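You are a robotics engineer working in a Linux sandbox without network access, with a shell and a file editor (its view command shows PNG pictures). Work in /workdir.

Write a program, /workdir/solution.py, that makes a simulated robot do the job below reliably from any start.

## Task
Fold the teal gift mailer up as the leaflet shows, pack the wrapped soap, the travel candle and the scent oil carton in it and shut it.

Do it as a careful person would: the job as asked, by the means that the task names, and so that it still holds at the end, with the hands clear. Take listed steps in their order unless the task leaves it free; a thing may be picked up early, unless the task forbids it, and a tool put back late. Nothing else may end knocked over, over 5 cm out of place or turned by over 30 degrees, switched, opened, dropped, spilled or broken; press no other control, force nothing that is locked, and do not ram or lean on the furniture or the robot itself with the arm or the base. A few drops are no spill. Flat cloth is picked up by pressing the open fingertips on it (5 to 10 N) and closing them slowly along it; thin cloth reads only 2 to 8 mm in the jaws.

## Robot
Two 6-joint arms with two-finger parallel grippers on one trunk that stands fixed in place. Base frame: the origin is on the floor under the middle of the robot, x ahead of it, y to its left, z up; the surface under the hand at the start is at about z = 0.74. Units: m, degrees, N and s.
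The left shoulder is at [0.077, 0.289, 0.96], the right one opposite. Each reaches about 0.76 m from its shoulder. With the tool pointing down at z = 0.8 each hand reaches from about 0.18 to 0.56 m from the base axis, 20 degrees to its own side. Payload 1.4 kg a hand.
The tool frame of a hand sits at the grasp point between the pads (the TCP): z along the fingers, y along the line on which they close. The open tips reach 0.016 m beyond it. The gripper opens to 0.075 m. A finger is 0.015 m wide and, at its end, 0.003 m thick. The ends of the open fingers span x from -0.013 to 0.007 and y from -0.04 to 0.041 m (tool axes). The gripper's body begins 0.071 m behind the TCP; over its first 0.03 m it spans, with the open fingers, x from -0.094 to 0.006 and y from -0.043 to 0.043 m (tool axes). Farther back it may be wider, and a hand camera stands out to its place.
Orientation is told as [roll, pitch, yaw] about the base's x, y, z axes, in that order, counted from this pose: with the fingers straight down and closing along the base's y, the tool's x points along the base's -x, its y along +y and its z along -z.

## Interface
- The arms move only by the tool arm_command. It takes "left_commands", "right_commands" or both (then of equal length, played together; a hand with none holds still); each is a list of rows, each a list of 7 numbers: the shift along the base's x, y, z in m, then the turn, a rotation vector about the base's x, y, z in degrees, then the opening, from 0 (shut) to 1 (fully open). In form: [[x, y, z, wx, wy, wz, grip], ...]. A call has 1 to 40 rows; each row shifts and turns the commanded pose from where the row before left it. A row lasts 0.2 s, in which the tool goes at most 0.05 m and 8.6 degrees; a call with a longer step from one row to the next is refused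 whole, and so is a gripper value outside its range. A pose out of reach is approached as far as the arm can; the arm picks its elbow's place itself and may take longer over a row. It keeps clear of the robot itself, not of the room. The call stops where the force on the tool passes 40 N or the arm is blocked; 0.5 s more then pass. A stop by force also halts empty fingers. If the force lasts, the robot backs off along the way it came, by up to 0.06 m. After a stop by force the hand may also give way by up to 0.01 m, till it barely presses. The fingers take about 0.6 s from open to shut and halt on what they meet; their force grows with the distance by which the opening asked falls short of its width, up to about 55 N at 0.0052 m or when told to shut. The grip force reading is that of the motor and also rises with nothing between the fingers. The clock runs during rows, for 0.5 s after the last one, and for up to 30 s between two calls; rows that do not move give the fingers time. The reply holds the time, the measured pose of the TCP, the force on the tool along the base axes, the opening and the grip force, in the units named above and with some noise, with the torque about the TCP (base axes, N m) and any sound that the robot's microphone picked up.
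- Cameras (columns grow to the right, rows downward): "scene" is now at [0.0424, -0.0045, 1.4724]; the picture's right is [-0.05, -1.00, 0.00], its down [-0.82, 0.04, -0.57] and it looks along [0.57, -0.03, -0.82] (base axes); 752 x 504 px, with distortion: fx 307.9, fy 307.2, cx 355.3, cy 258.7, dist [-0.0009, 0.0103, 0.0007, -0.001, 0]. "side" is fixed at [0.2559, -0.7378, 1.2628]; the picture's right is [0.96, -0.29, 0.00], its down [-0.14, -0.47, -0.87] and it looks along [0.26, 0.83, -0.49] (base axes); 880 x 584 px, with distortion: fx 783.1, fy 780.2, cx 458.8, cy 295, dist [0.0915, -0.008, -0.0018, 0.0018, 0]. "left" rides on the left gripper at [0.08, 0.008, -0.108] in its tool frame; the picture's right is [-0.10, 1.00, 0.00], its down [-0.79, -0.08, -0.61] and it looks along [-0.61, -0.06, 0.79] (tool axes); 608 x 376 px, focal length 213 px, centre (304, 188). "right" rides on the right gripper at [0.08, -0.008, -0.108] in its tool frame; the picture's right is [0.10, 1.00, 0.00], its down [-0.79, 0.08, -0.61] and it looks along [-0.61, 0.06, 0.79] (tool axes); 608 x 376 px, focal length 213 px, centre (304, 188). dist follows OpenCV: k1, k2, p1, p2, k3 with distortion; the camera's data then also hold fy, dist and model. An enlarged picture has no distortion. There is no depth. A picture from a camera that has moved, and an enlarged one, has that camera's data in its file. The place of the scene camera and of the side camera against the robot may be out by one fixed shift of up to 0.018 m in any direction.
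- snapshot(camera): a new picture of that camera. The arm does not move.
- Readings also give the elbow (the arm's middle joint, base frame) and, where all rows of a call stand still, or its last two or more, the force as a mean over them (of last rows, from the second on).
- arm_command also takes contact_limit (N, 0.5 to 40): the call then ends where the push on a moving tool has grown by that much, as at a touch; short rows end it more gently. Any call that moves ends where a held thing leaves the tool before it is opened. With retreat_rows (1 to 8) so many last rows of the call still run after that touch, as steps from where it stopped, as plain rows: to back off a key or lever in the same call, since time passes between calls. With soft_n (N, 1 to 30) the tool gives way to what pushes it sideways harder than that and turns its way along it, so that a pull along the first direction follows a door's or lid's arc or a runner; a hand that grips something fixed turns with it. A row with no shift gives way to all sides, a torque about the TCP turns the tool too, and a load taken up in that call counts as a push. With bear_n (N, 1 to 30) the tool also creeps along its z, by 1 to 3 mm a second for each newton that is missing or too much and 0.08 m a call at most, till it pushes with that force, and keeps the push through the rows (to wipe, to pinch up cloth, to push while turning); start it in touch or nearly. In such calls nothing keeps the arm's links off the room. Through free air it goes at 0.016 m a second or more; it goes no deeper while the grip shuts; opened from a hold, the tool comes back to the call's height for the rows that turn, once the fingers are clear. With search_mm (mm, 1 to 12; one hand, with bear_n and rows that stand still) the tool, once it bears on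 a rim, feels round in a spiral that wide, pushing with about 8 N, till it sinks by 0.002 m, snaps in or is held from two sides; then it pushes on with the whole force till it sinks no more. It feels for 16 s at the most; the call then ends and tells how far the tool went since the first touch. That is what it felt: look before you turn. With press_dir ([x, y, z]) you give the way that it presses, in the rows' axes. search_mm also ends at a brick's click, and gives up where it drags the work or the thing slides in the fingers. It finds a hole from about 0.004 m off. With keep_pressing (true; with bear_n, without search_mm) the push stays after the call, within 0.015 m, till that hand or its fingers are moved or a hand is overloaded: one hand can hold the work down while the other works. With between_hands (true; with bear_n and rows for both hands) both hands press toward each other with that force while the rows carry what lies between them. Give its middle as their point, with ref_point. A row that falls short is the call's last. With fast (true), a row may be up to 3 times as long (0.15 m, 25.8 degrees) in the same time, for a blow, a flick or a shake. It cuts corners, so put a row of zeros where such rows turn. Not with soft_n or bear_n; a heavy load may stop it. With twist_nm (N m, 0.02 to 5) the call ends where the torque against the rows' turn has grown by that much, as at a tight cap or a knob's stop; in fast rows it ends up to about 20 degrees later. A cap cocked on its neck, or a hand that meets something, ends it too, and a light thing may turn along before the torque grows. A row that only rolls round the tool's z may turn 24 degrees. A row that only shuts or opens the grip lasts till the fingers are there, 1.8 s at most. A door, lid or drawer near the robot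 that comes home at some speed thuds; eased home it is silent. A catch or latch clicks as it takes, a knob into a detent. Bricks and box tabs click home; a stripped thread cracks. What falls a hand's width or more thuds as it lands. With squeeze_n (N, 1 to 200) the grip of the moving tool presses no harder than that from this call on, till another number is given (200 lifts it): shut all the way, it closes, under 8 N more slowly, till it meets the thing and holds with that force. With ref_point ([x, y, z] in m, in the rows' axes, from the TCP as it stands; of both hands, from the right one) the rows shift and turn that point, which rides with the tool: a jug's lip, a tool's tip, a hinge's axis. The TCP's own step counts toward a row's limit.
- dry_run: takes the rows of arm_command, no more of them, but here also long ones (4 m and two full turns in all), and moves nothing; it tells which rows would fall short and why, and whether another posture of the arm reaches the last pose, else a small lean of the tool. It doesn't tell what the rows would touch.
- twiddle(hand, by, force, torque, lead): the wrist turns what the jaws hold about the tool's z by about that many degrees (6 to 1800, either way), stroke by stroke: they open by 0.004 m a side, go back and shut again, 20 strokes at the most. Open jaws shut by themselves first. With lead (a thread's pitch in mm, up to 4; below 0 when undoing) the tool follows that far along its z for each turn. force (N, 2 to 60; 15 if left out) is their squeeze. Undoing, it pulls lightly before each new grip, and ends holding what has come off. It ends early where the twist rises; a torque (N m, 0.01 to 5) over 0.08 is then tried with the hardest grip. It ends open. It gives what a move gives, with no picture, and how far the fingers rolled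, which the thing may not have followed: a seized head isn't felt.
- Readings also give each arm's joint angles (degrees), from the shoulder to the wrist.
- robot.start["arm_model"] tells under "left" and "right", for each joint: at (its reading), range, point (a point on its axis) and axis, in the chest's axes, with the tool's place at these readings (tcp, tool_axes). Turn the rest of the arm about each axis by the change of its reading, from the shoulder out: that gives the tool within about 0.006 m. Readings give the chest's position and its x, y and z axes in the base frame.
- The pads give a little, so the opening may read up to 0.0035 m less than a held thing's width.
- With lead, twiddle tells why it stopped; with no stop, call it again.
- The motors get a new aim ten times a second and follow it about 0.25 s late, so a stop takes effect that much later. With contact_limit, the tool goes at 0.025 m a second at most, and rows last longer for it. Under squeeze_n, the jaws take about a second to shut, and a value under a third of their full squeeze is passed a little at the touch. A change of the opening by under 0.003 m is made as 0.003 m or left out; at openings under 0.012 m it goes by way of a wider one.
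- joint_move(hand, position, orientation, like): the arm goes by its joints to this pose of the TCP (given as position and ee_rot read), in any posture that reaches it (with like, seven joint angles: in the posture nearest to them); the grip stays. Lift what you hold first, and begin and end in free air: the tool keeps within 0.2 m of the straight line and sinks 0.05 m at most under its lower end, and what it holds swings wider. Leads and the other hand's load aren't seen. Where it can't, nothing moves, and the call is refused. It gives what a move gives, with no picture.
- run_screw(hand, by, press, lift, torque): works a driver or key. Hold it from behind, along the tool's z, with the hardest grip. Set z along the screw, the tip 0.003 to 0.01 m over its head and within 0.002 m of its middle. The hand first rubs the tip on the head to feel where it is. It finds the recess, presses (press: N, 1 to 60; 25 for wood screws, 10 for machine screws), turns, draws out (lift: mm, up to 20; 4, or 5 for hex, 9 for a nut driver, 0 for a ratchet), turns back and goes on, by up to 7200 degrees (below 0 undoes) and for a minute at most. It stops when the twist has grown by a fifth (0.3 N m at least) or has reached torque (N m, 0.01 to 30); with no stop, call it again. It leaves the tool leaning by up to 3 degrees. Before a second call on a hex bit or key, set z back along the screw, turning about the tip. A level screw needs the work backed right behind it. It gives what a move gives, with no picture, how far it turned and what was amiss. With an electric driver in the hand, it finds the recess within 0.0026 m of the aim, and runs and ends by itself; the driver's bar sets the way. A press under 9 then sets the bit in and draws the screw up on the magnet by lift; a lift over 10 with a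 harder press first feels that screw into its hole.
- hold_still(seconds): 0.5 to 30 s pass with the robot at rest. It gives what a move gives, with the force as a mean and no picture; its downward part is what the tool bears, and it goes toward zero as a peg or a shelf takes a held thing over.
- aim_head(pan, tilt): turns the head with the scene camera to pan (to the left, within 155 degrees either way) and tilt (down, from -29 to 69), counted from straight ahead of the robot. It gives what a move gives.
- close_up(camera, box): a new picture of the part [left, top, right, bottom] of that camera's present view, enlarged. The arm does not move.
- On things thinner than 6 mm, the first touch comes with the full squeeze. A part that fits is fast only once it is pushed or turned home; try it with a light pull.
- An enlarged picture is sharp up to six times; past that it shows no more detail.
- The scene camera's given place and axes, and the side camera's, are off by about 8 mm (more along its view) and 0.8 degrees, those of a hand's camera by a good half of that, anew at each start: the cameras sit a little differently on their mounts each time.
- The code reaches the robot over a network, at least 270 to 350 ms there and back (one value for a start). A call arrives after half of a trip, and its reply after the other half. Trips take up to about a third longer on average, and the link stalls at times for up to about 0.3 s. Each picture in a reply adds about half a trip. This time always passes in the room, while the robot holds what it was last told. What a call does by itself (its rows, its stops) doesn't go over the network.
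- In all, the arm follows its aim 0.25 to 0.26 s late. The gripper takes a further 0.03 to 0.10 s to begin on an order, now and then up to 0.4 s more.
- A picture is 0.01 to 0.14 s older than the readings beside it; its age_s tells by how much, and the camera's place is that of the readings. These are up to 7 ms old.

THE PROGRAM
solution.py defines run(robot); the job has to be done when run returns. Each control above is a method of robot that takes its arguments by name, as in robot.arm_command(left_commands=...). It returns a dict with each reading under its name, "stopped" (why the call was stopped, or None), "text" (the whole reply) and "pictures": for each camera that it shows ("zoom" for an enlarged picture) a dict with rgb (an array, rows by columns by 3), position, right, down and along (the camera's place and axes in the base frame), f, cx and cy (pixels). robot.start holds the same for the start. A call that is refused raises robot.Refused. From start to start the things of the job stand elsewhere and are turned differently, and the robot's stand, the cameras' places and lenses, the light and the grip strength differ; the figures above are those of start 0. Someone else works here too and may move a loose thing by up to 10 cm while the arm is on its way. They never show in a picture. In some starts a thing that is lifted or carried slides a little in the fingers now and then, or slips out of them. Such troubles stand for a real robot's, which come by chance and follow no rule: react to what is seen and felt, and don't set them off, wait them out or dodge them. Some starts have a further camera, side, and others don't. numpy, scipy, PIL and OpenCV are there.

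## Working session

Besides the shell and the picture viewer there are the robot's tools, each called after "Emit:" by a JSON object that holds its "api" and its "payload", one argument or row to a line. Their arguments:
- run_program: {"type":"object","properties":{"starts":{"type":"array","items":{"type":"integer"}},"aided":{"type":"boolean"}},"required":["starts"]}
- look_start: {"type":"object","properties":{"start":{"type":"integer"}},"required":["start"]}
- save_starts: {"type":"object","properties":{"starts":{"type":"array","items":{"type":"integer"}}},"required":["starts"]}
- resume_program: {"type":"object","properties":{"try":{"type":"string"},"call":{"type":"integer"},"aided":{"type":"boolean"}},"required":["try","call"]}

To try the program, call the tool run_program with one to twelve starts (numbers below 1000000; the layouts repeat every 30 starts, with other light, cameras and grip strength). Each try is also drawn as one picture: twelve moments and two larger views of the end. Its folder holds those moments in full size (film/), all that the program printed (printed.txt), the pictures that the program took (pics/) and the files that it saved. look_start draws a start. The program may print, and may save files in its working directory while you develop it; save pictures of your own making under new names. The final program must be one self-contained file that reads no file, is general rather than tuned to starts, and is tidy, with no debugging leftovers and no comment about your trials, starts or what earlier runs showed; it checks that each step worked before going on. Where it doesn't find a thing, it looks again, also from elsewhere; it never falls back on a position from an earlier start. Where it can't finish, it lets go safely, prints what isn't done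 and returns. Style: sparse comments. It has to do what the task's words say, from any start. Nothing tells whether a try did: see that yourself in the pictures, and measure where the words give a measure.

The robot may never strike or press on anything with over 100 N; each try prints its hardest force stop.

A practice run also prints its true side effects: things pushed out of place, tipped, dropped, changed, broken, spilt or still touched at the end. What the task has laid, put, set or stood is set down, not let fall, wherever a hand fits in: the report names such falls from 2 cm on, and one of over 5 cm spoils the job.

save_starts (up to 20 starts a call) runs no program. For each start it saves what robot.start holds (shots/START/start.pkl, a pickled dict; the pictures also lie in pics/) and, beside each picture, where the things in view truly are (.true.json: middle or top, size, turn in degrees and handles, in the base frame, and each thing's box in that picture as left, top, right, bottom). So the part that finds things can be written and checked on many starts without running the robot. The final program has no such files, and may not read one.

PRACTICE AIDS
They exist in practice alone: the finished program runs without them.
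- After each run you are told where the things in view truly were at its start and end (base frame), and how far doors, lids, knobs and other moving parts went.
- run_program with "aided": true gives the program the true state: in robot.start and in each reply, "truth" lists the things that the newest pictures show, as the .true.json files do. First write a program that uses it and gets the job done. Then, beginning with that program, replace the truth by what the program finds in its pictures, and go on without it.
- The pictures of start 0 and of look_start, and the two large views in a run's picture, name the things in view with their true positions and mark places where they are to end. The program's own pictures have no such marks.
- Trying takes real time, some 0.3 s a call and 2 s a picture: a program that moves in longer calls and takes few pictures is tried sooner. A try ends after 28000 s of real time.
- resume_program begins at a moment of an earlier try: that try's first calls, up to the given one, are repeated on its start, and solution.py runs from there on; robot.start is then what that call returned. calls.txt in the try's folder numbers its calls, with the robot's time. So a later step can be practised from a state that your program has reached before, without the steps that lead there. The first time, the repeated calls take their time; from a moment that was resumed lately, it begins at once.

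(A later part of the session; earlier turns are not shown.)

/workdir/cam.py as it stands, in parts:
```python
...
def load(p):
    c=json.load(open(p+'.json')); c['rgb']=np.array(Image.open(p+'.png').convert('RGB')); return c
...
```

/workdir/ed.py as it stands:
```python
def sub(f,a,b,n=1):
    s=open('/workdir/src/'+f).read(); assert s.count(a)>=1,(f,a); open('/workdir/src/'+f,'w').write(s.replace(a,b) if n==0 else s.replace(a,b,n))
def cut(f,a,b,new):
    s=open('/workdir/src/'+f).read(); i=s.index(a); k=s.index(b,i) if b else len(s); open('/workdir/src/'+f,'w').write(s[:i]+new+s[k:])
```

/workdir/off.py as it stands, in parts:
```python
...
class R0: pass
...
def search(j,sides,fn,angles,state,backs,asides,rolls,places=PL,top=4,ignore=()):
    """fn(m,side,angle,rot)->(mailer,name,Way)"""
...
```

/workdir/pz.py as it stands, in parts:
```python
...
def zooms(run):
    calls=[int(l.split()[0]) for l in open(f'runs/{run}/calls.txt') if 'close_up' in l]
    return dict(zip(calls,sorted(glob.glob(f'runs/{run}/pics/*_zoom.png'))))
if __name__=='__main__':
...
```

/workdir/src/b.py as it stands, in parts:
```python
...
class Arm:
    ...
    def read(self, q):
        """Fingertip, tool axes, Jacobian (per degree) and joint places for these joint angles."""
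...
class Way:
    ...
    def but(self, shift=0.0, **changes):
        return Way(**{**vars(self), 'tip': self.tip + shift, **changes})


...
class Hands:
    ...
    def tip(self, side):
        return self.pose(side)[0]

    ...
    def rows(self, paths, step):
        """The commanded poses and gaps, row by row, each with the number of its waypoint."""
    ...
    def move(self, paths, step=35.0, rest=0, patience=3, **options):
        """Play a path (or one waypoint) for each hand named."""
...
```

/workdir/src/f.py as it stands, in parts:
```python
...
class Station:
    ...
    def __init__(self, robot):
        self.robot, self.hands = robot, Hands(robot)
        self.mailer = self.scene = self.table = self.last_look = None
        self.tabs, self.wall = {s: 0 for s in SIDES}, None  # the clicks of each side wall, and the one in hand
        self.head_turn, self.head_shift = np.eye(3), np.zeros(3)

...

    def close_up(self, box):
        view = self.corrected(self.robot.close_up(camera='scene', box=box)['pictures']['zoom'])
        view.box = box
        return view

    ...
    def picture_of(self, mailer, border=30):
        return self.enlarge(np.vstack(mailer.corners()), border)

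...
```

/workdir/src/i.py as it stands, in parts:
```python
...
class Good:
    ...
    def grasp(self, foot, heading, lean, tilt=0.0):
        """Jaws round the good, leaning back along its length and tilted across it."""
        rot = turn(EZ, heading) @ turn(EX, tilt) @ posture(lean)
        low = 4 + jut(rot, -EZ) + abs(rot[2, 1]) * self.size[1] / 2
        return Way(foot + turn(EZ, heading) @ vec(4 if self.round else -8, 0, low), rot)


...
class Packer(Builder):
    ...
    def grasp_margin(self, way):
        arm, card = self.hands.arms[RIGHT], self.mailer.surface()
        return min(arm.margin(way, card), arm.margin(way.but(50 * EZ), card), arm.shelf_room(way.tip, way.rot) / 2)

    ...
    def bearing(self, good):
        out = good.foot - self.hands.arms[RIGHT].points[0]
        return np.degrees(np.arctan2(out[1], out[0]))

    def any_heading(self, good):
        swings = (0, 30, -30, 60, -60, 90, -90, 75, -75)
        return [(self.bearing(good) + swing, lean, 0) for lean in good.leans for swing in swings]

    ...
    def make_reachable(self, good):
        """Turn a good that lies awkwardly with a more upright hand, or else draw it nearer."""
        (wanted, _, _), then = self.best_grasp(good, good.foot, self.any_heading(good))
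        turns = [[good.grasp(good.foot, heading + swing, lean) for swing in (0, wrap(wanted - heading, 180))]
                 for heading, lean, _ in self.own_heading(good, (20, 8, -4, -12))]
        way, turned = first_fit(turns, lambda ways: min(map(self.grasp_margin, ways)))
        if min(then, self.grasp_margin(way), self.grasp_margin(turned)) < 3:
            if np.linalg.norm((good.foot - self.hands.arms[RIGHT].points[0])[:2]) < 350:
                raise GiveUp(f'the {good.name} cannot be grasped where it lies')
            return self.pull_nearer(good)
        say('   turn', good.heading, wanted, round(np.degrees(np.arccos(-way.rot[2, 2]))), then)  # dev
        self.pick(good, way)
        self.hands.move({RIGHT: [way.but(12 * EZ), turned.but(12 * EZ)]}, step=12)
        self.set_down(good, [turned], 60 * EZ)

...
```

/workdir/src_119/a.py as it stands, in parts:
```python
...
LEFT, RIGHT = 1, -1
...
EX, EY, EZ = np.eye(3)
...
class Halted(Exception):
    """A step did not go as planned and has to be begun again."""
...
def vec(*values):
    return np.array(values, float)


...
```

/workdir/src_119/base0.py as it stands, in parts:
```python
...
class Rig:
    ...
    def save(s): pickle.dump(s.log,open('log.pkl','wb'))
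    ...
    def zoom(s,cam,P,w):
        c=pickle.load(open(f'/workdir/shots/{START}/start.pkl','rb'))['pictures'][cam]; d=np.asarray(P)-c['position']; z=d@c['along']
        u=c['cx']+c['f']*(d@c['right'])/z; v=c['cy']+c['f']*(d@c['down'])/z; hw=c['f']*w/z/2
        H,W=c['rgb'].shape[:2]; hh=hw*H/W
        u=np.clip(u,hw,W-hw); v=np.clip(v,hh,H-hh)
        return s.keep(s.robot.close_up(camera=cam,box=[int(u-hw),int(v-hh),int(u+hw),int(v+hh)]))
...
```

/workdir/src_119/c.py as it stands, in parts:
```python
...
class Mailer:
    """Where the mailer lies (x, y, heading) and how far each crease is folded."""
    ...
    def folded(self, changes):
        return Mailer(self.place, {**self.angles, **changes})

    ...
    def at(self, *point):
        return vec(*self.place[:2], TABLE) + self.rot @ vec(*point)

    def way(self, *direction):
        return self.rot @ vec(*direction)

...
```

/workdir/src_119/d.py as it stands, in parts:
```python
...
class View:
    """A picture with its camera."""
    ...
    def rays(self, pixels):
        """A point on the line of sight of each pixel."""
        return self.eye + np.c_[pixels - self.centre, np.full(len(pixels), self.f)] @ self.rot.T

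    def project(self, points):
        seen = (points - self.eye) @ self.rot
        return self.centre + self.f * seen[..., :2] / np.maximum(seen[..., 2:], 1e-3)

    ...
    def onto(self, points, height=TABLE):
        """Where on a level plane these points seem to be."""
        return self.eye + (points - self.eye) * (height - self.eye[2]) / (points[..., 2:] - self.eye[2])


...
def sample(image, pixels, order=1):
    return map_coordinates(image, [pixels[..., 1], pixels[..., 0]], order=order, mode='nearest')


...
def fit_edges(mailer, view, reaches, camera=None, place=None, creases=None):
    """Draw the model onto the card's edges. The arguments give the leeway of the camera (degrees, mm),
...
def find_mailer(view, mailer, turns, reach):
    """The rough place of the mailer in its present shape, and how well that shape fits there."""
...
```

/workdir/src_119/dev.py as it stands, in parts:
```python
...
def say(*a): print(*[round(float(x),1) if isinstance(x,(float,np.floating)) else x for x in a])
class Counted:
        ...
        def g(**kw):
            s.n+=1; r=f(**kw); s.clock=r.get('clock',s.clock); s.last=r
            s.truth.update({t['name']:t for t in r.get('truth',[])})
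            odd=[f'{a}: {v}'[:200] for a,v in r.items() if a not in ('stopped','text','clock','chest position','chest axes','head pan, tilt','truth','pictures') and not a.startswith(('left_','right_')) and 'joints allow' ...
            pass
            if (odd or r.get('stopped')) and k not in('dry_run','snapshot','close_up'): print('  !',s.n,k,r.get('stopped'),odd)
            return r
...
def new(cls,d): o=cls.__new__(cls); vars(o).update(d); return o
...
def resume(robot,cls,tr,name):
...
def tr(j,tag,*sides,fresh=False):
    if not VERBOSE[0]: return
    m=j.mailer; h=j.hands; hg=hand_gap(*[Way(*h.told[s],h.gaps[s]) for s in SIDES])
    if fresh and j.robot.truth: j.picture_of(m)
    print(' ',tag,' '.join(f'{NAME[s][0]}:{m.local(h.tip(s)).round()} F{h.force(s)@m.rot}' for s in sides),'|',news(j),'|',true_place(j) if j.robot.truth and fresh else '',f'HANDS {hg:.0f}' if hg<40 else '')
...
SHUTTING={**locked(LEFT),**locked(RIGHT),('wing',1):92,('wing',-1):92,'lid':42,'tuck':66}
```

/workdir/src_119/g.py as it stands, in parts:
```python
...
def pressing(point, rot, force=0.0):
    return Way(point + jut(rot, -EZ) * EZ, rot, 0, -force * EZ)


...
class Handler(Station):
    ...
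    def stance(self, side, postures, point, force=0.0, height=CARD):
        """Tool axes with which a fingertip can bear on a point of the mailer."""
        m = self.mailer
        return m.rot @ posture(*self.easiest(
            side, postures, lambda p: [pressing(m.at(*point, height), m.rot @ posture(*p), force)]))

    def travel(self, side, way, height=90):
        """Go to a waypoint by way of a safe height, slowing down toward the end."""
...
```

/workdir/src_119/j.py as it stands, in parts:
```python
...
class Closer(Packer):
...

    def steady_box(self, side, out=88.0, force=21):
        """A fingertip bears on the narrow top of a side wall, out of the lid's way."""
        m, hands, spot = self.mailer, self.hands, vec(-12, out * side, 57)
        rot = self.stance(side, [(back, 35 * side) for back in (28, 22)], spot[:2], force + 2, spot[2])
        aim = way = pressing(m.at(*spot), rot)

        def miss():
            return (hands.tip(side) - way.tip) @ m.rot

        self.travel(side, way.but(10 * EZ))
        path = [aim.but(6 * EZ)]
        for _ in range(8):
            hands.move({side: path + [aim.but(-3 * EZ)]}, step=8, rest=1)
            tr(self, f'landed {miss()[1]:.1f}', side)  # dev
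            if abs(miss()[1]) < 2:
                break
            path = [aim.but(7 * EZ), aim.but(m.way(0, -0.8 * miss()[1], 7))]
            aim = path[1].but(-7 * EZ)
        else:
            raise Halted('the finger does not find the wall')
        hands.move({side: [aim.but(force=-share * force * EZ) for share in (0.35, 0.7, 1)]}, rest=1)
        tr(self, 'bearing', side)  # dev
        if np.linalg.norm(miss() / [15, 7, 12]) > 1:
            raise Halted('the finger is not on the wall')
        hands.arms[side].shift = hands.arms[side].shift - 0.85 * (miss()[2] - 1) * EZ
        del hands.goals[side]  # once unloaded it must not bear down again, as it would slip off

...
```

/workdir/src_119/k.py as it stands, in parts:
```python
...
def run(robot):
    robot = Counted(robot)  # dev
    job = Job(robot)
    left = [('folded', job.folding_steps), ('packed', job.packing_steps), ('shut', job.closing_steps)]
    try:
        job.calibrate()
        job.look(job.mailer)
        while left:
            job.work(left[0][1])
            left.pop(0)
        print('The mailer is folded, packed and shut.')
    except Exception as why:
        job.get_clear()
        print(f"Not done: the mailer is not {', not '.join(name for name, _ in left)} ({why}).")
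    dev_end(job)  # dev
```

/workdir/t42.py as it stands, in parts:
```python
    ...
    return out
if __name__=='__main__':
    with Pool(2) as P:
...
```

```bash
cd /workdir; grep -h "^calibrated\|calibrated" runs/126_start306/printed.txt runs/126_start316/printed.txt | cut -c1-170; ls runs/126_start306/pics | grep png | tail -22 | tr '\n' ' '; sed -n 80,220p src/g.py | grep -v '# dev$'
```

```text
calibrated 1 [2.4 1.5 1.5 0.9 1.6 2.3] 3 [-2.4 -0.2 -0.1 -1.1 -5.5 -2.2] [-4.8  2.6  1.1] [ 1.6 -0.2 -1.1]
calibrated -1 [2.2 2.2 1.  1.3 1.7 1.4] 3 [0.5 0.3 0.2 3.6 2.2 4.4] [20.2 -0.  -3. ] [ 4.9  2.1 -3.6]
calibrated 1 [1.3 2.8 1.3 2.  1.7 2.8] 3 [-0.4 -0.1 -0.1  0.8 -1.  -0.5] [18.  -8.7 -0.5] [0.8 3.6 3.1]
calibrated -1 [1.1 1.7 2.7 1.  1.2 0.8] 3 [-0.4  0.3  0.   5.2  0.4 -2.1] [32.7 -9.7 -2.7] [-0.4 -3.9  2.8]
522_zoom.png 528_zoom.png 530_zoom.png 536_zoom.png 550_zoom.png 552_zoom.png 553_right.png 556_zoom.png 561_zoom.png 570_zoom.png 577_zoom.png 584_zoom.png 586_zoom.png 587_right.png 590_zoom.png 596_zoom.png 605_zoom.png 613_zoom.png 619_zoom.png 627_zoom.png 629_zoom.png 630_right.png         ways = {s: Way(*self.hands.pose(s), self.hands.gaps[s]) for s in sides}
        self.hands.move({s: [way, way.but(height * EZ)] for s, way in ways.items()})

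    def pry(self, side, name, edge, span, rot, top):
        """Bend a flat flap up with one hand: one finger bears on the card behind the crease, the
        other takes the flap by its cut edge, and the hand rocks over the first."""
        hands, panel = self.hands, PANELS[name]
        out, axis = self.mailer.rot @ panel.outward, self.mailer.rot @ panel.axis
        pivot = self.mailer.at(*edge, CARD + jut(rot, -EZ)) - span * out

        def rocked(angle, lift, gap, inner=0.0, outer=0.0):
            half = turn(axis, angle) @ out * (gap / 2 + 1)
            return Way(pivot + half + lift * EZ, turn(axis, angle) @ rot, gap,
                       -(inner + outer) * EZ, (inner - outer) * np.cross(half, EZ))

        wide = span + 5
        self.travel(side, rocked(-2.3, 6, wide))
        hands.move({side: [rocked(-2.3, -2, wide)] * 2 + [rocked(-2.3, 0, wide, 22, 5)]}, step=6)
        hands.move({side: rocked(-2.3, 0, span - 1, 22, 5).but(gap=0)}, squeeze_n=12, rest=7)
        if hands.gap(side) < span - 15:
            self.room += 6 * (name == ('inner', RIGHT))
            raise Halted('the edge is not in the jaws')
        hands.move({side: [rocked(a, 0, span - 1, 25, -min(3, a / 4)).but(gap=0) for a in np.linspace(0, top, 8)]})
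        hands.move({side: [rocked(top, 0, span - 1, 12).but(gap=span + 12)] * 2 + [
            rocked(top / 2, 0, span + 12, 4), rocked(top / 2, 50, span + 12)]}, squeeze_n=200)

    def sweep(self, side, path, angles, most=4.0):
        """Follow path(angle, extra push) through the angles, pushing harder where the fingertip falls behind."""
        extra, self.untouched = 0.0, False
        for start, end in zip(angles, angles[1:]):
            steps = np.linspace(start, end, 4)[1:]
            for _ in range(3):
                self.hands.move({side: [path(a, extra) for a in steps]}, step=12)
                way = path(end, 0.0)
                lag = (way.tip - self.hands.tip(side)) @ unit(path(end, 1.0).force - way.force)
                extra, steps = np.clip(extra + 0.15 * lag, 0, most), [end]
                if lag < 5:
                    break

    def follow(self, side, ways, most, gain=0.11, near=5.5):
        """Take the fingertip through the waypoints, with more force where it is held back. Returns its last lag."""
        hands, extra, self.untouched = self.hands, np.zeros(3), False
        for way in ways:
            for _ in range(3):
                hands.move({side: way.but(force=way.force + extra)}, step=10)
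                lag = way.tip - hands.tip(side)
                extra = np.clip(extra + gain * lag, -most, most)
                if np.linalg.norm(lag) < near:
                    break
            if np.linalg.norm(lag) > 16:
                break
        return np.linalg.norm(lag)

    def on_wall(self, side, place, lean, down=0.0):
        """Jaws shut on the top of a side wall."""
        m, along = Mailer(place), -12 if self.mailer.angles['wing', side] < 45 else -19
        return Way(m.at(along, 90 * side, 39), m.rot @ posture(lean), 0, -down * EZ)

    def grip_wall(self, side, down, *places):
        """Take the box by a side wall, in a way that also suits these other places."""
        place, leans = self.mailer.place, (33, 39, 44, 27) if self.mailer.angles['wing', side] < 45 else (40, 45, 36)
        lean = self.easiest(side, leans, lambda b: [self.on_wall(side, p, b, down) for p in (place, *places)])
        way = self.on_wall(side, place, lean)
        self.travel(side, way.but(38 * EZ, gap=30), height=110)
        self.hands.move({side: way.but(gap=30)}, step=15, rest=1)
        self.hands.move({side: way}, squeeze_n=25, rest=5)
        if not 6 < self.hands.gap(side) < 12:
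            self.attend(side)
            raise Halted('the wall is not in the jaws')
        self.hands.move({side: self.on_wall(side, place, lean, down)}, step=8)
        return lean

    def let_go_wall(self, side):
        way = Way(*self.hands.pose(side), 28)
        self.hands.move({side: [way.but(gap=0), way, way, way.but(-45 * way.rot[:, 2]), way.but(
            -45 * way.rot[:, 2] + 50 * EZ)]}, step=20, squeeze_n=200)

    def slide_box(self, route):
        """Slide the box along a list of places, held by a side wall."""
        side = max(filter(self.mailer.stands, SIDES),
                   key=lambda s: min(self.hands.arms[s].margin(self.on_wall(s, p, 36)) for p in (route[0], route[-1])))
        lean = self.grip_wall(side, 1.0, route[-1])
        self.hands.move({side: [self.on_wall(side, p, lean, 1.0) for p in route]}, step=15, rest=2)
        self.let_go_wall(side)
        self.mailer.place = route[-1].copy()

    def slide_blank(self, route, force=6):
        """Slide the unfolded mailer along a list of places, with a fingertip on each side panel."""
        def ways(side, lean, places):
            rot = posture(lean[0], side * lean[1], side * lean[2])
            return [pressing(Mailer(place).at(-10, 118 * side, CARD), rot, force) for place in places]

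        def margin(side, lean):
            places = route[::2] + route[-1:]
            return min(self.hands.arms[side].margin(way, Mailer(place, self.mailer.angles).surface())
                       for place, way in zip(places, ways(side, lean, places)))

        leans = ((10, 15, 0), (15, 30, -45), (25, 38, -45), (0, 15, -60), (-12, 15, -80), (-22, 10, -80))
        paths = {s: ways(s, first_fit(leans, lambda lean: margin(s, lean)), route) for s in SIDES}
        self.press({s: (self.mailer.at(-10, 118 * s, CARD), path[0].rot) for s, path in paths.items()}, force)
        drag = 0.42 * force + 2
        self.hands.move({s: [b.but(force=b.force + drag * unit(b.tip - a.tip)) for a, b in zip(path, path[1:])]
                         for s, path in paths.items()}, step=15, rest=1)
        self.lift_off(*SIDES)
        self.mailer.place = route[-1].copy()

    def route(self, ideal, room, slack=1.5):
        """A way over the bare table to the best place for the work, or None if the mailer lies well enough.
        Each row of ideal gives a y, and the x and heading that suit the arms there."""
        m, table = self.mailer, self.table
        foot = m.local(m.surface())
        foot = foot[foot[:, 2] < 65]
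        shift, (ys, xs, headings) = np.mean([arm.shift for arm in self.hands.arms.values()], 0), np.array(ideal).T
        fingers = [vec(x, 222 * side, 0) for side in SIDES if not m.stands(side) for x in (-25, 5)]

        def clearance(place, extra=()):
            return table.clearance(np.vstack([foot, *extra]) @ turn(EZ, place[2]).T + place)

        def cost(place):
            x, y = place[:2] - shift[:2]
            overhang = max(0, table.edge + 95 - place[0])
            return (((x - np.interp(y, ys, xs)) / 22) ** 2 + ((place[2] - np.interp(y, ys, headings)) / 4.5) ** 2
                    + ((y - ys[0]) / 60) ** 2 + (overhang / 8) ** 2)

        now, cramped = clearance(m.place), max(0, 0.75 * room - clearance(m.place, fingers))
        places = np.mgrid[340:500:8, 20:360:8, -6:26:2].reshape(3, -1).T.astype(float)
        for goal in sorted(places, key=cost):
            if cost(m.place) + cramped / 2 < 1.15 * cost(goal) + slack:
                return None
            for detour in (0, 40, 80, 130) if clearance(goal, fingers) >= room else ():
                stops = [m.place, m.place + detour * EY, goal + detour * EY, goal]
                route = [m.place] + [p for a, b in zip(stops, stops[1:]) for p in np.linspace(
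                    a, b, int(np.ceil(np.linalg.norm((b - a) * [1, 1, 3]) / 25)) + 1)[1:]]
                if min(map(clearance, route)) >= min(now - 3, 8):
                    return route
        return None
```

```bash
cd /workdir && cat > t43.py <<'E'
import glob,re,numpy as np
n=0; rows=[]
for d in sorted(glob.glob('runs/1[012][0-9]_start*')):
    L=open(d+'/printed.txt').read().splitlines(); step=''; place=''; landed=''
    for i,l in enumerate(L):
        if l.startswith('=='): step=l.split()[1]
        if l.startswith('  look'): place=l[l.index('['):l.index(']')+1]
        if l.startswith('  landed'): landed=l
        if l.startswith('  bearing'):
            v=[float(x) for x in re.findall(r'-?\d+\.\d*',l)[:6]]; w=[float(x) for x in re.findall(r'-?\d+\.\d*',landed)[:7]]
            rows.append((step[:-1],v,w))
        m=re.search(r'at (\d+) N',l)
        if 'not on the wall' in l or (m and int(m[1])>45 and l.startswith('  !')): print(d[5:],step,place,'|',landed[:62],'|',L[i-1][:60],'|',l[:30], m and m[1])
print(len(rows))
for s in ('fold_tuck','crease_lid','tuck_in'):
    V=np.array([v for t,v,w in rows if t==s and v[2]>50]); V[:,4]*=np.sign(V[:,1]); V[:,1]=abs(V[:,1]); print(s,len(V),np.percentile(V,[2,50,98],axis=0).round(1).tolist())
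E
python3 t43.py
```

```text
126_start306 crease_lid1 [424.9 174.2   1.4] |   landed -1.4 r:[-11. -89.  63.] F[ 1.1  2.1 -2.9] |  |   |   bearing r:[ -44. -130.   11.] F[ -1.5  -0.9 -15.2] |  |   |    HALTED the finger is not on None
126_start306 tuck_in1 [423.9 168.9  -0.7] |   landed -0.2 r:[-12. -90.  61.] F[ 0.7  1.8 -2.4] |  |   |    hidden 0.0 |   ! 522 arm_command stopped in 116
20
fold_tuck 6 [[-14.9, 86.0, 62.0, -0.1, -0.8, -23.1], [-12.5, 87.0, 62.5, 0.2, -0.2, -22.6], [-11.0, 88.9, 65.0, 0.6, 0.6, -22.0]]
crease_lid 6 [[-12.9, 84.2, 59.1, -1.5, 0.4, -21.5], [-11.0, 86.5, 60.0, -1.0, 1.4, -20.0], [-10.0, 87.0, 61.9, -0.3, 2.2, -19.1]]
tuck_in 7 [[-13.9, 85.1, 60.0, -1.3, 0.5, -21.6], [-12.0, 88.0, 61.0, -1.0, 1.5, -20.0], [-10.0, 89.9, 61.9, -0.5, 2.6, -19.1]]
```

```bash
cd /workdir && python3 - <<'E'
from PIL import Image
import glob
P='/workdir/runs/126_start306/pics/'; Q=sorted(glob.glob('/workdir/runs/126_start326/pics/*zoom.png'))
fs=[P+'570_zoom.png',P+'577_zoom.png',P+'613_zoom.png',Q[-5]]
o=Image.new('RGB',(1504,1008))
for i,f in enumerate(fs): a=Image.open(f); print(f,a.size); o.paste(a.resize((752,504)),(i%2*752,i//2*504))
o.save('/workdir/v_126.png')
E
awk '$1>=499 && $1<=528 {printf "%s:%s:%s ", $1,$2,substr($4,1,4)}' runs/126_start306/calls.txt; sed -n '/== tuck_in1/,/== tuck_in2/p' runs/126_start306/printed.txt | cut -c1-110
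```

```text
/workdir/runs/126_start306/pics/570_zoom.png (752, 503)
/workdir/runs/126_start306/pics/577_zoom.png (752, 503)
/workdir/runs/126_start306/pics/613_zoom.png (752, 503)
/workdir/runs/126_start326/pics/529_zoom.png (752, 503)
499:1203.2:arm_ 500:1209.0:arm_ 501:1209.3:clos 502:1211.2:arm_ 503:1213.2:arm_ 504:1215.5:arm_ 505:1220.2:arm_ 506:1220.6:clos 507:1222.2:arm_ 508:1223.7:arm_ 509:1225.0:arm_ 510:1226.0:arm_ 511:1227.6:arm_ 512:1228.6:arm_ 513:1229.7:arm_ 514:1230.0:clos 515:1231.3:arm_ 516:1232.3:arm_ 517:1233.4:arm_ 518:1234.7:arm_ 519:1235.7:arm_ 520:1236.8:arm_ 521:1237.1:clos 522:1238.9:arm_ 523:1240.0:arm_ 524:1242.5:arm_ 525:1246.5:arm_ 526:1249.4:arm_ 527:1252.7:arm_ 528:1253.0:clos == tuck_in1 call 499 t=1203
  landed -2.3 r:[-12. -92.  62.] F[ 0.8  2.1 -2.7] |  |  
  landed -0.2 r:[-12. -90.  61.] F[ 0.7  1.8 -2.4] |  |  
  bearing r:[-13. -90.  60.] F[ -0.5  -0.5 -21.7] |  |  
  stage 4.9 l:[-18. -21. 102.] F[-0.1  1.3  0.4] |  |  
   hidden 0.0
  stage 3.5 l:[-23. -23.  84.] F[-2.3  2.1 -0.2] |  |  
   hidden 0.0
  ! 522 arm_command stopped in row 2 (right hand): the force on the tool passed its limit at 116 N (the readin
   HALTED stopped in row 2 (right hand): the force on the tool passed its limit at 116 N (the readings are fro
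  look 528 [420.5 173.3  -0.1] 0.57/160 tuck=-4
  lid 35.8 75.3
== tuck_in2 call 532 t=1262
```

View /workdir/v_126.png

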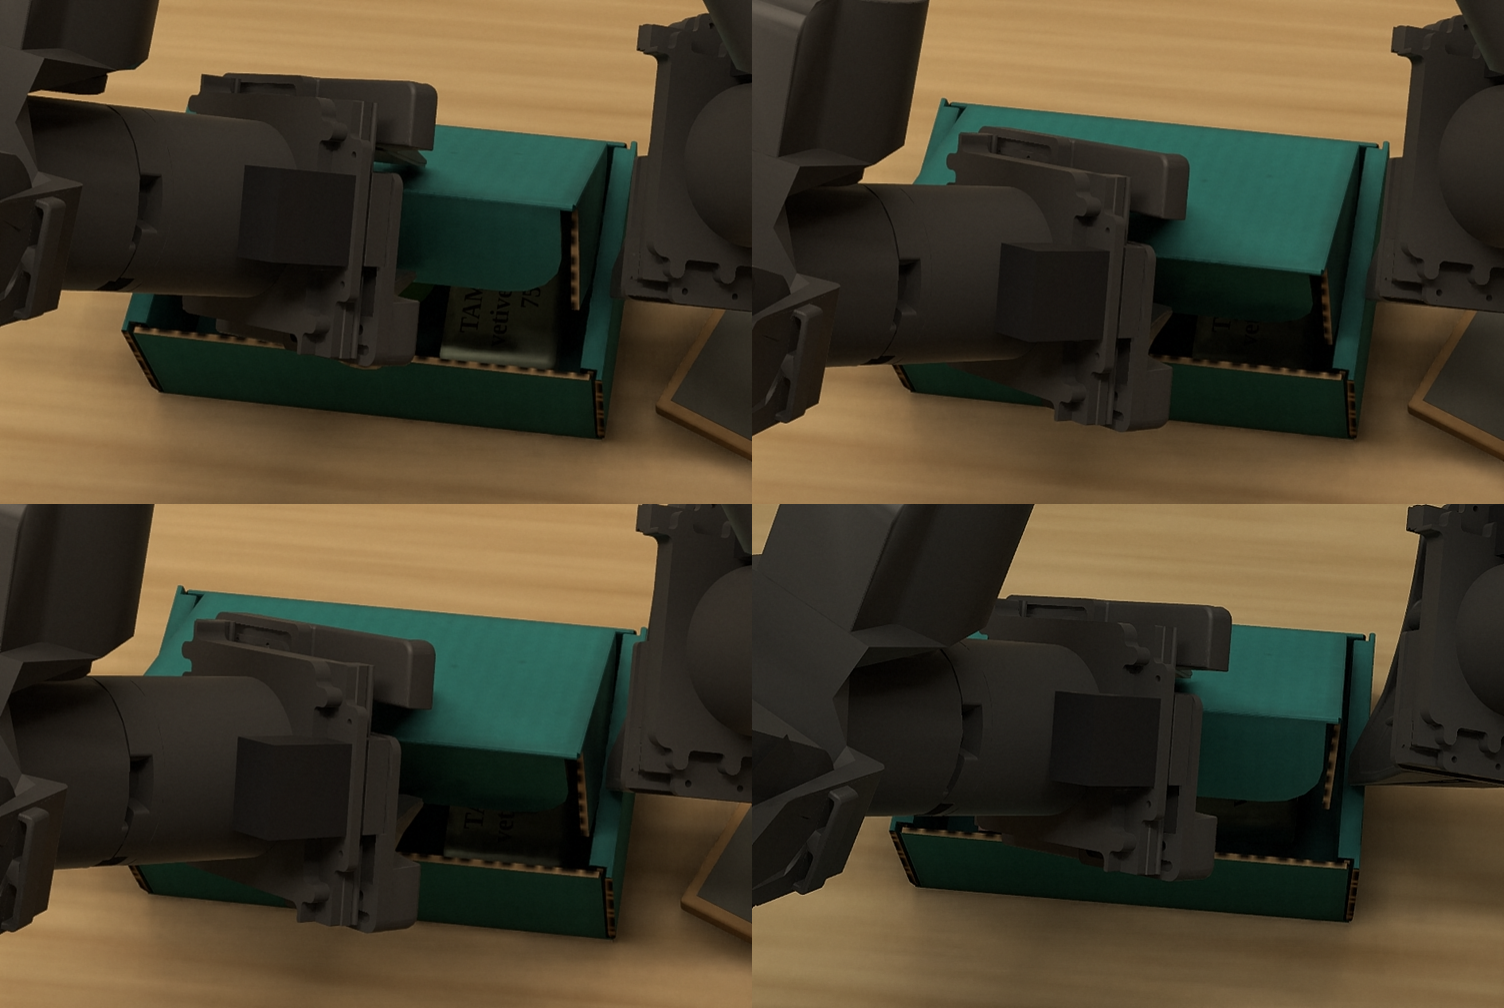

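```bash
cd /workdir; sed -n '/^class View/,/^def silhouette/p' src/d.py | head -62; cat runs/126_start306/pics/570_zoom.json | cut -c1-400; cat > t44.py <<'E'
from off import *
import json
from PIL import Image
tiles=[]; out=[]
for d in sorted(glob.glob('/workdir/runs/1[012][0-9]_start*')):
    if not os.path.exists(d+'/ck_tuck_in1.pkl'): continue
    c=pickle.load(open(d+'/ck_tuck_in1.pkl','rb')); m=new(Mailer,c['mailer'])
    calls=[l.split() for l in open(d+'/calls.txt')]; zs=sorted(glob.glob(d+'/pics/*_zoom.png'))
    cl=[int(x[0]) for x in calls if x[3]=='close_up']
    if len(cl)!=len(zs): continue
    k=[i for i,n in enumerate(cl) if n>c['n']][1]
    p=json.load(open(zs[k][:-3]+'json')); p['rgb']=np.array(Image.open(zs[k]).convert('RGB')); v=View(p); v.rot,v.eye=c['job']['head_turn']@v.rot,v.eye+c['job']['head_shift']
    ys=np.arange(78,102,.2); xs=np.arange(2,-26,-.2); px=v.project(np.array([[m.at(x,-y,57.3) for y in ys] for x in xs])).astype('float32')
    t=cv2.remap(p['rgb'],px[...,0],px[...,1],cv2.INTER_LINEAR); t=np.clip(t*1.9,0,255).astype('uint8')
    for y in (84.9,95): t[::4,int((y-78)/.2)]=(255,255,0)
    cv2.putText(t,d[-3:]+f' {m.place[1]:.0f}',(2,12),0,.42,(255,255,255)); tiles.append(t)
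while len(tiles)%12: tiles.append(0*tiles[0])
Image.fromarray(np.vstack([np.hstack(tiles[i:i+12]) for i in range(0,len(tiles),12)])).save('v_tips.png')
E
python3 t44.py
```

```text
class View:
    """A picture with its camera."""

    def __init__(self, picture):
        self.rgb = picture['rgb'].astype('float32')
        self.rot = Rotation.from_matrix(np.c_[picture['right'], picture['down'], picture['along']]).as_matrix()
        self.eye = 1e3 * np.array(picture['position'])
        self.f, self.centre = picture['f'], vec(picture['cx'], picture['cy'])
        self.size = vec(*self.rgb.shape[1::-1])
        red, green, blue = self.colours = cv2.GaussianBlur(self.rgb, (0, 0), 0.8).transpose(2, 0, 1)
        wood = (red > green) & (green > 1.1 * blue) & (red > np.percentile(red, 70))
        # This mix of colours is zero both on the table and on the card's dark cut edges.
        self.card = green - red * (np.median(green[wood] / red[wood]) if wood.sum() > 100 else 0.82)
        shaded = self.card > 0.38 * green + 2
        self.teal = (shaded | ((green + blue) / 2 - red > 0.2 * green + 3)) & (green > 0.8 * blue)

    def tint(self):
        """Red over green, green over blue and brightness: as logarithms, and against those of the table."""
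        red, green, blue = self.colours + 2
        tint = np.log(np.stack([red / green, green / blue, green], -1))
        wood = (red > green) & (green > 1.1 * blue) & (red < 250)
        return tint - np.median(tint[wood & (red >= np.median(red[wood]))], 0) if wood.any() else tint

    def rays(self, pixels):
        """A point on the line of sight of each pixel."""
        return self.eye + np.c_[pixels - self.centre, np.full(len(pixels), self.f)] @ self.rot.T

    def project(self, points):
        seen = (points - self.eye) @ self.rot
        return self.centre + self.f * seen[..., :2] / np.maximum(seen[..., 2:], 1e-3)

    def shows(self, pixels, border=3):
        return ((pixels > border) & (pixels < self.size - 1 - border)).all(-1)

    def from_above(self, image, height=TABLE):
        """An image in this view as a map of a level plane: rows run along x, columns along y."""
        x, y = np.meshgrid(*(np.arange(a, a + 1400, CELL) for a in MAP_CORNER), indexing='ij')
        grid = self.project(np.stack([x, y, np.full(x.shape, height)], -1)).astype('float32')
        return cv2.remap(image.astype('float32'), grid, None, cv2.INTER_LINEAR)

    def onto(self, points, height=TABLE):
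        """Where on a level plane these points seem to be."""
        return self.eye + (points - self.eye) * (height - self.eye[2]) / (points[..., 2:] - self.eye[2])


def filled(polygons, size):
    image = np.zeros(size, 'uint8')
    for corners in polygons:
        cv2.fillPoly(image, [np.round(16 * corners).astype('int32')], 1, shift=4)
    return image


def silhouette(mailer, view):
{"position": [0.0341, 0.0083, 1.465], "right": [0.1029, -0.9947, 0.0], "down": [-0.8611, -0.0891, -0.5006], "along": [0.498, 0.0515, -0.8657], "f": 1883.5, "cx": 660.7, "cy": 274.3, "age_s": 0.103}
```

View /workdir/v_tips.png

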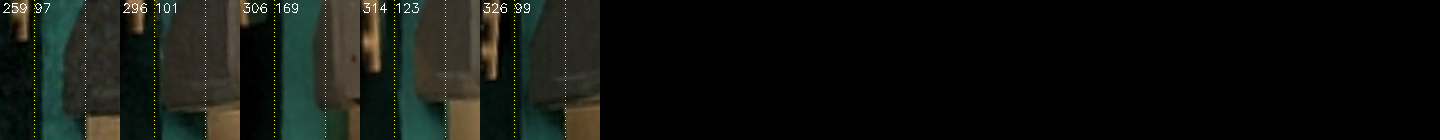

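```bash
cd /workdir && ls -d runs/1[012]*_start* | wc -l; ls runs/*/ck_tuck_in1.pkl | wc -l; for d in runs/105_start* runs/117_start280 runs/119_start290; do echo $d $(ls $d/pics 2>/dev/null| grep -c zoom.png) $(grep -c close_up $d/calls.txt) $(ls $d | grep -c ck_); done | tail -4; df -h /workdir | tail -1; sed -n '/^def fit_edges/,/^def /p' src/d.py | head -50; grep -n -A6 "^def sample" src/?.py
```

```text
83
78
runs/105_start251 82 82 0
runs/105_start276 85 85 0
runs/117_start280 91 91 0
runs/119_start290 95 95 0
/dev/vda        252G  9.1G   73G  12% /
def fit_edges(mailer, view, reaches, camera=None, place=None, creases=None):
    """Draw the model onto the card's edges. The arguments give the leeway of the camera (degrees, mm),
    of the mailer's place and of the creases. Returns the share and the number of marks that fit."""
    creases, order = creases or {}, list(PANELS)
    leeway = np.r_[np.repeat(camera or (), 3), place or (), list(creases.values())]
    moved = np.zeros(len(leeway))
    for reach in reaches:
        points, pixels, normals, owners = outline_marks(mailer, view)
        if len(points) < 10:
            return 0.0, 0
        misses, found = match_edges(view, pixels, normals, reach)
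        seen = (points - view.eye) @ view.rot
        pull = np.c_[normals, -(normals * seen[:, :2]).sum(1) / seen[:, 2]] * view.f / seen[:, 2:] @ view.rot.T
        columns, frames = [], mailer.frames()
        if camera:
            columns += [*-np.radians(np.cross(points - view.eye, pull)).T, *-pull.T]
        if place:
            columns += [*pull.T[:2], np.radians(np.cross(points - mailer.at(0, 0, 0), pull)[:, 2])]
        for name in creases:
            (rot, shift), panel = frames[name], PANELS[name]
            lever = np.cross(points - (rot @ panel.crease + shift), pull) @ rot @ panel.axis
            columns.append(np.radians(lever) * np.isin(owners, [order.index(n) for n in carried_by(name)]))
        jacobian, step = np.array(columns).T, np.zeros(len(leeway))
        prior = (max(0.7, reach / 3) / leeway) ** 2
        for _ in range(5):
            weights = found / (1 + ((misses - jacobian @ step) / max(0.6, reach / 5)) ** 2)
            step = np.linalg.solve(jacobian.T @ (jacobian * weights[:, None]) + np.diag(prior),
                                   jacobian.T @ (weights * misses) - prior * moved)
        good = found & (abs(misses - jacobian @ step) < 1.2)
        moved += step
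        if camera:
            view.rot, view.eye, step = from_rotvec(step[:3]) @ view.rot, view.eye + step[3:6], step[6:]
        if place:
            mailer.place, step = mailer.place + step[:3], step[3:]
        for name, change in zip(creases, step):
            mailer.angles[name] = min(mailer.angles[name] + change, MOST.get(name, 130))
    return good.mean(), int(good.sum())


def agreement(mailer, view):
src/d.py:64:def sample(image, pixels, order=1):
src/d.py-65-    return map_coordinates(image, [pixels[..., 1], pixels[..., 0]], order=order, mode='nearest')
src/d.py-66-
src/d.py-67-
src/d.py-68-def first_hits(frames, eye, points):
src/d.py-69-    """For the rays from the eye through the points: how far along (1 at the point) each panel is met."""
src/d.py-70-    hits = np.full((len(PANELS), len(points)), np.inf)
```

```bash
cd /workdir && python3 - <<'E'
from ed import *
cut('j.py','    def steady_box','        hands.move({side: [aim.but(force=-share','''    def bare_wall(self, side):
        """How wide a strip of a side wall's top shows inside of the fingertip that stands on it."""
        m, view = self.mailer, self.picture_of(self.mailer)
        across = [[m.at(x, y * side, 57.3) for y in np.arange(87, 94, 0.25)] for x in range(-24, 0)]
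        return 7 * sample(view.teal, view.project(np.array(across)), 0).mean(1).min()

    def steady_box(self, side, out=88.0, force=21):
        """A fingertip bears on the narrow top of a side wall, out of the lid's way.
        Too far out, it would slip off and strike the table, so its place is seen as well as felt."""
        m, hands, spot = self.mailer, self.hands, vec(-12, out * side, 57)
        rot = self.stance(side, [(back, 35 * side) for back in (28, 22)], spot[:2], force + 2, spot[2])
        aim = way = pressing(m.at(*spot), rot)

        def miss():
            return (hands.tip(side) - way.tip) @ m.rot

        self.travel(side, way.but(10 * EZ))
        path, bias = [aim.but(6 * EZ)], 0.0
        for _ in range(9):
            hands.move({side: path + [aim.but(-3 * EZ)]}, step=8, rest=1)
            felt, bare = out + side * miss()[1], self.bare_wall(side)
            bias = 88.8 + bare - felt if bare > 0.5 else min(bias, 89.3 - felt)
            off = felt + bias - out
            tr(self, f'landed {felt:.1f} bare {bare:.1f} off {off:.1f}', side)  # dev
            if abs(off) < 2:
                break
            path = [aim.but(7 * EZ), aim.but(m.way(0, -0.8 * side * off, 7))]
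            aim = path[1].but(-7 * EZ)
        else:
            raise Halted('the finger does not find the wall')
''')
sub('j.py',"        if np.linalg.norm(miss() / [15, 7, 12]) > 1:","        if np.linalg.norm(miss() / [15, 7 + abs(bias), 12]) > 1 or self.bare_wall(side) > 4.5:")
sub('j.py',"        return 7 * sample(","        say('   bare', 7 * sample(view.teal, view.project(np.array(across)), 0).mean(1).min())  # dev\n        return 7 * sample(")
E
cat > t44.py <<'E'
from off import *
import json
from PIL import Image
from multiprocessing import Pool
def load(f):
    p=json.load(open(f[:-3]+'json')); p['rgb']=np.array(Image.open(f).convert('RGB')); return View(p)
def one(d):
    if 'is folded, packed' not in open(d+'/printed.txt').read(): return
    zs=sorted(glob.glob(d+'/pics/*_zoom.png'))
    if len(zs)<40: return
    v=load(zs[-7]); c=v.onto(v.rays(v.size[None]/2),790)[0]
    m=find_mailer(v,Mailer((c[0],c[1],0)).folded({**SHUTTING,'lid':37}),range(-8,9,2),40)[0]
    s,n=fit_edges(m,v,[12,8,5,3,2],place=(10,10,5),creases={'lid':10,'tuck':10})
    if s<.4: return
    v=load(zs[-5]); ys=np.arange(78,102,.2); xs=np.arange(2,-26,.2*-1); px=v.project(np.array([[m.at(x,-y,57.3) for y in ys] for x in xs])).astype('float32')
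    t=np.clip(cv2.remap(v.rgb,px[...,0],px[...,1],cv2.INTER_LINEAR)*1.9,0,255).astype('uint8')
    b=7*sample(v.teal,v.project(np.array([[m.at(x,-y,57.3) for y in np.arange(87,94,.25)] for x in range(-24,0)])),0).mean(1).min()
    t[::4,int((87+b-78)/.2)]=(255,255,0)
    cv2.putText(t,d[-3:]+f' {m.place[1]:.0f} {b:.1f}',(2,12),0,.42,(255,255,255)); return t,b
if __name__=='__main__':
    with Pool(2) as P: R=[r for r in P.map(one,sorted(glob.glob('/workdir/runs/1[012][0-9]_start*'))) if r]
    print(np.sort([b for _,b in R])); tiles=[t for t,_ in R]
    while len(tiles)%12: tiles.append(0*tiles[0])
    Image.fromarray(np.vstack([np.hstack(tiles[i:i+12]) for i in range(0,len(tiles),12)])).save('v_tips.png')
E
time python3 t44.py
```

```text
[0.  0.  0.  0.  0.  0.  0.  0.5 0.8 0.8 0.8 0.8 1.  1.  1.  1.  1.2 1.2 1.2 1.2 1.5 1.5 1.5 1.8 1.8 2.2 2.2 2.2 2.5 2.5 2.8 2.8 2.8 3.  3.  3.  3.2 3.2 3.5 3.8 4.5 4.8 5.8]
real	0m13.585s
user	0m14.738s
sys	0m0.519s
```

View /workdir/v_tips.png

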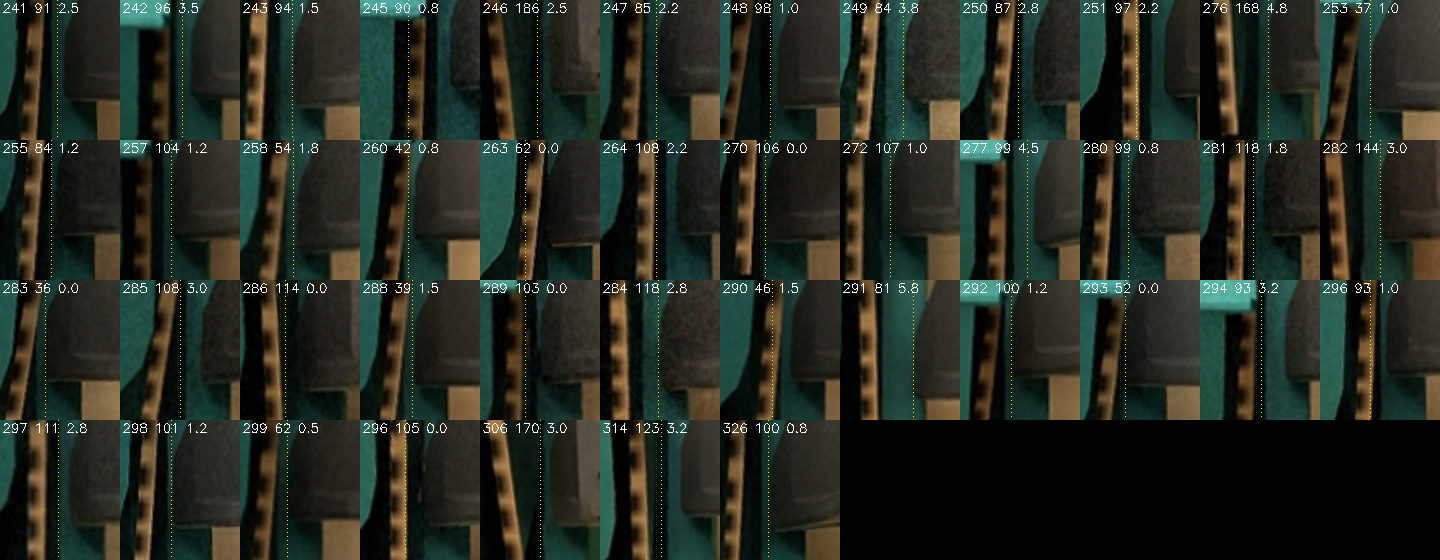

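```bash
cd /workdir && cat > t45.py <<'E'
from off import *
import off
off.say=lambda *a:None
r=R0(); r.start=pickle.load(open('/workdir/shots/0/start.pkl','rb')); r.Refused=Exception
j=resume(r,Job,'126_start316','packwrappeds1'); g=j.goods[1]; arm=j.hands.arms[RIGHT]
print(g.foot,g.heading,j.bearing(g),arm.shift,arm.offsets)
print('then',[(round(o[0]),o[1],round(j.grasp_margin(g.grasp(g.foot,*o)))) for o in j.any_heading(g)])
for lean in (20,8,-4,-12,-20,-28):
    print(lean,[(h,round(j.grasp_margin(g.grasp(g.foot,h,lean)))) for h in (-19,-50,-70,-85,20,60,85,161)], arm.aim(g.grasp(g.foot,-19,lean))[1].round())
E
python3 t45.py
```

```text
[ 279.2 -299.3  749. ] 160.54330444335938 0.19448191064893708 [32.7 -9.7 -2.7] [-0.4  0.3  0.   5.2  0.4 -2.1]
then [(0, 31, -34), (30, 31, -25), (-30, 31, -31), (60, 31, 5), (-60, 31, -5), (90, 31, 9), (-90, 31, -1), (75, 31, 17), (-75, 31, 14), (0, 36, -34), (30, 36, -25), (-30, 36, -32), (60, 36, 4), (-60, 36, -6), (90, 36, 3), (-90, 36, -5), (75, 36, 18), (-75, 36, 8)]
20 [(-19, -29), (-50, -11), (-70, 10), (-85, 16), (20, -25), (60, 8), (85, 19), (161, -39)] [  8.  -6. 165.  -3.  98.  27.]
8 [(-19, -18), (-50, -4), (-70, 13), (-85, 19), (20, -15), (60, 12), (85, 19), (161, -32)] [  3.   4. 154.   8.  92.  23.]
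-4 [(-19, -7), (-50, 4), (-70, 17), (-85, 20), (20, -3), (60, 18), (85, 22), (161, -24)] [ -1.  15. 143.  20.  88.  20.]
-12 [(-19, 2), (-50, 10), (-70, 20), (-85, 23), (20, 6), (60, 22), (85, 25), (161, -19)] [ -2.  22. 136.  28.  86.  18.]
-20 [(-19, 12), (-50, 16), (-70, 23), (-85, 26), (20, 15), (60, 27), (85, 29), (161, -12)] [ -4.  30. 128.  36.  85.  16.]
-28 [(-19, 22), (-50, 23), (-70, 26), (-85, 30), (20, 25), (60, 31), (85, 29), (161, -12)] [ -5.  37. 120.  44.  83.  14.]
```

```bash
cd /workdir && python3 - <<'E'
from ed import *
cut('j.py','    def bare_wall','    def steady_box','''    def bare_wall(self, side):
        """How much of the width of a side wall's top lies inside of the fingertip that stands on it."""
        m, view, widths = self.mailer, self.picture_of(self.mailer), np.arange(0, 7, 0.25)
        across = [[m.at(x, (87 + width) * side, 57.3) for width in widths] for x in range(-22, -2)]
        return (widths * sample(view.teal, view.project(np.array(across)), 0)).max(1).min()

''')
sub('j.py',"        tr(self, 'bearing', side)  # dev\n        if np.linalg.norm(miss() / [15, 7 + abs(bias), 12]) > 1 or self.bare_wall(side) > 4.5:",
"        bare = self.bare_wall(side)\n        tr(self, f'bearing bare {bare:.1f}', side)  # dev\n        if np.linalg.norm(miss() / [15, 7 + abs(bias), 12]) > 1 or bare > 4.5:")
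sub('i.py','(20, 8, -4, -12)','(20, 8, -4, -12, -20)')
sub('i.py','60, -60, 90, -90, 75, -75)','60, -60, 75, -75, 90, -90)')
s=open('t44.py').read()
import re
s=re.sub(r"    b=7\*sample.*\n","    W=np.arange(0,7,.25); b=(W*sample(v.teal,v.project(np.array([[m.at(x,-87-w,57.3) for w in W] for x in range(-22,-2)])),0)).max(1).min()\n",s); open('t44.py','w').write(s)
E
python3 t44.py; python3 t42.py | sed 's/ |/|/g' > o42.txt; grep "GIVEUP\|PULL\|ok-\|t-\|ok[0-3]\b" o42.txt; python3 t17.py > plan_new.txt; diff plan_old.txt plan_new.txt | grep '^>'; sed -n '/^class Table/,/^def \|^class [A-SU-Z]/p' src/d.py | head -40; grep "route\|look\|== " runs/126_start316/printed.txt | head -16 | cut -c1-120
```

```text
[0.  0.  0.  0.  0.  0.  0.  0.2 0.5 0.5 0.8 0.8 1.  1.  1.  1.2 1.5 1.5 1.5 2.  2.2 2.2 2.5 2.8 3.5 3.5 3.5 4.  4.2 4.5 4.5 4.5 5.  5.  5.5 5.5 5.5 6.  6.8 6.8 6.8 6.8 6.8]
> 6 [404 260  18] [420 196   4] | [ -56 -293] ok21 | [-101 -371] ok7 | [ -23 -214] ok21
> 14 [396 236  12] [420 148   2] | [ -55 -281] ok21 | [  14 -224] ok13 | [-115 -342] ok13
> 16 [436 124   8] [420  84   2] | [-126 -266] ok12 | [-158 -350] turn80,12/12 ok17 | [-106 -183] turn58,8/11 ok10
> 26 [412  92   6] [412  36   0] | [-132 -341] ok14 | [-133 -431] turn-88,12/16 ok21 | [-142 -256] turn84,12/11 ok19
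class Table:
    """Where the table's front edge is, and how much bare table there is around each point."""

    def __init__(self, view, mailer):
        rgb = cv2.GaussianBlur(view.from_above(view.rgb), (0, 0), 0.7) + 1
        own = cv2.dilate(view.from_above(silhouette(mailer, view)), np.ones((5, 5))) > 0.1
        near = cv2.dilate(own.astype('uint8'), np.ones((41, 41))) > 0
        ratio = np.log(rgb / np.median(rgb[near & ~own & (rgb[..., 0] > 1.35 * rgb[..., 2])], 0))
        bare = own | (np.ptp(ratio, axis=2) < 0.22) & (ratio.mean(2) > -0.5)
        bare = cv2.morphologyEx(bare.astype('uint8'), cv2.MORPH_CLOSE, np.ones((3, 3)))
        row, column = ((mailer.place[:2] - MAP_CORNER) / CELL).astype(int)
        edge = row - np.argmax(bare[row::-1, max(0, column - 70):column + 50].mean(1) < 0.45)
        bare[:edge + 7] = 1
        self.edge = MAP_CORNER[0] + CELL * edge
        self.room = CELL * cv2.distanceTransform(bare, cv2.DIST_L2, 5)

    def clearance(self, points):
        return sample(self.room, (points[:, 1::-1] - MAP_CORNER[::-1]) / CELL).min()


def slide_onto_card(mailer, view, reach=60):
  look 33 [345.3 215.3  -8.6] 0.87/350 
== slide1 call 33 t=64
   route [345.3 215.3  -8.6] [452.  92.   6.] 12
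  look 42 [429.8 126.5   5.5] 0.93/358 Lto=5 Lin=-3 Rto=3
== slide2 call 42 t=90
   route [429.8 126.5   5.5] [452.  92.   6.] 3
  look 51 [443.8 111.2   5.1] 0.94/362 Rou=-3 Rto=7 Rin=-5
== slide3 call 51 t=111
   route [443.8 111.2   5.1] [452.  92.   6.] 2
  look 60 [449.5 100.2   5.6] 0.93/359 
== pry_side1 call 60 t=132
  look 68 [449.2 101.1   5.7] 0.93/359 Lin=13 Rbaea=-3 Rto=11 Rin=-8
== pry_side-1 call 68 t=151
  look 76 [448.5  99.9   5.5] 0.94/362 Rto=5 Rin=10
== pry_front1 call 76 t=174
  look 84 [448.9  99.1   5.4] 0.94/361 front=11 Lto=-1 Lin=17 Rin=13
```

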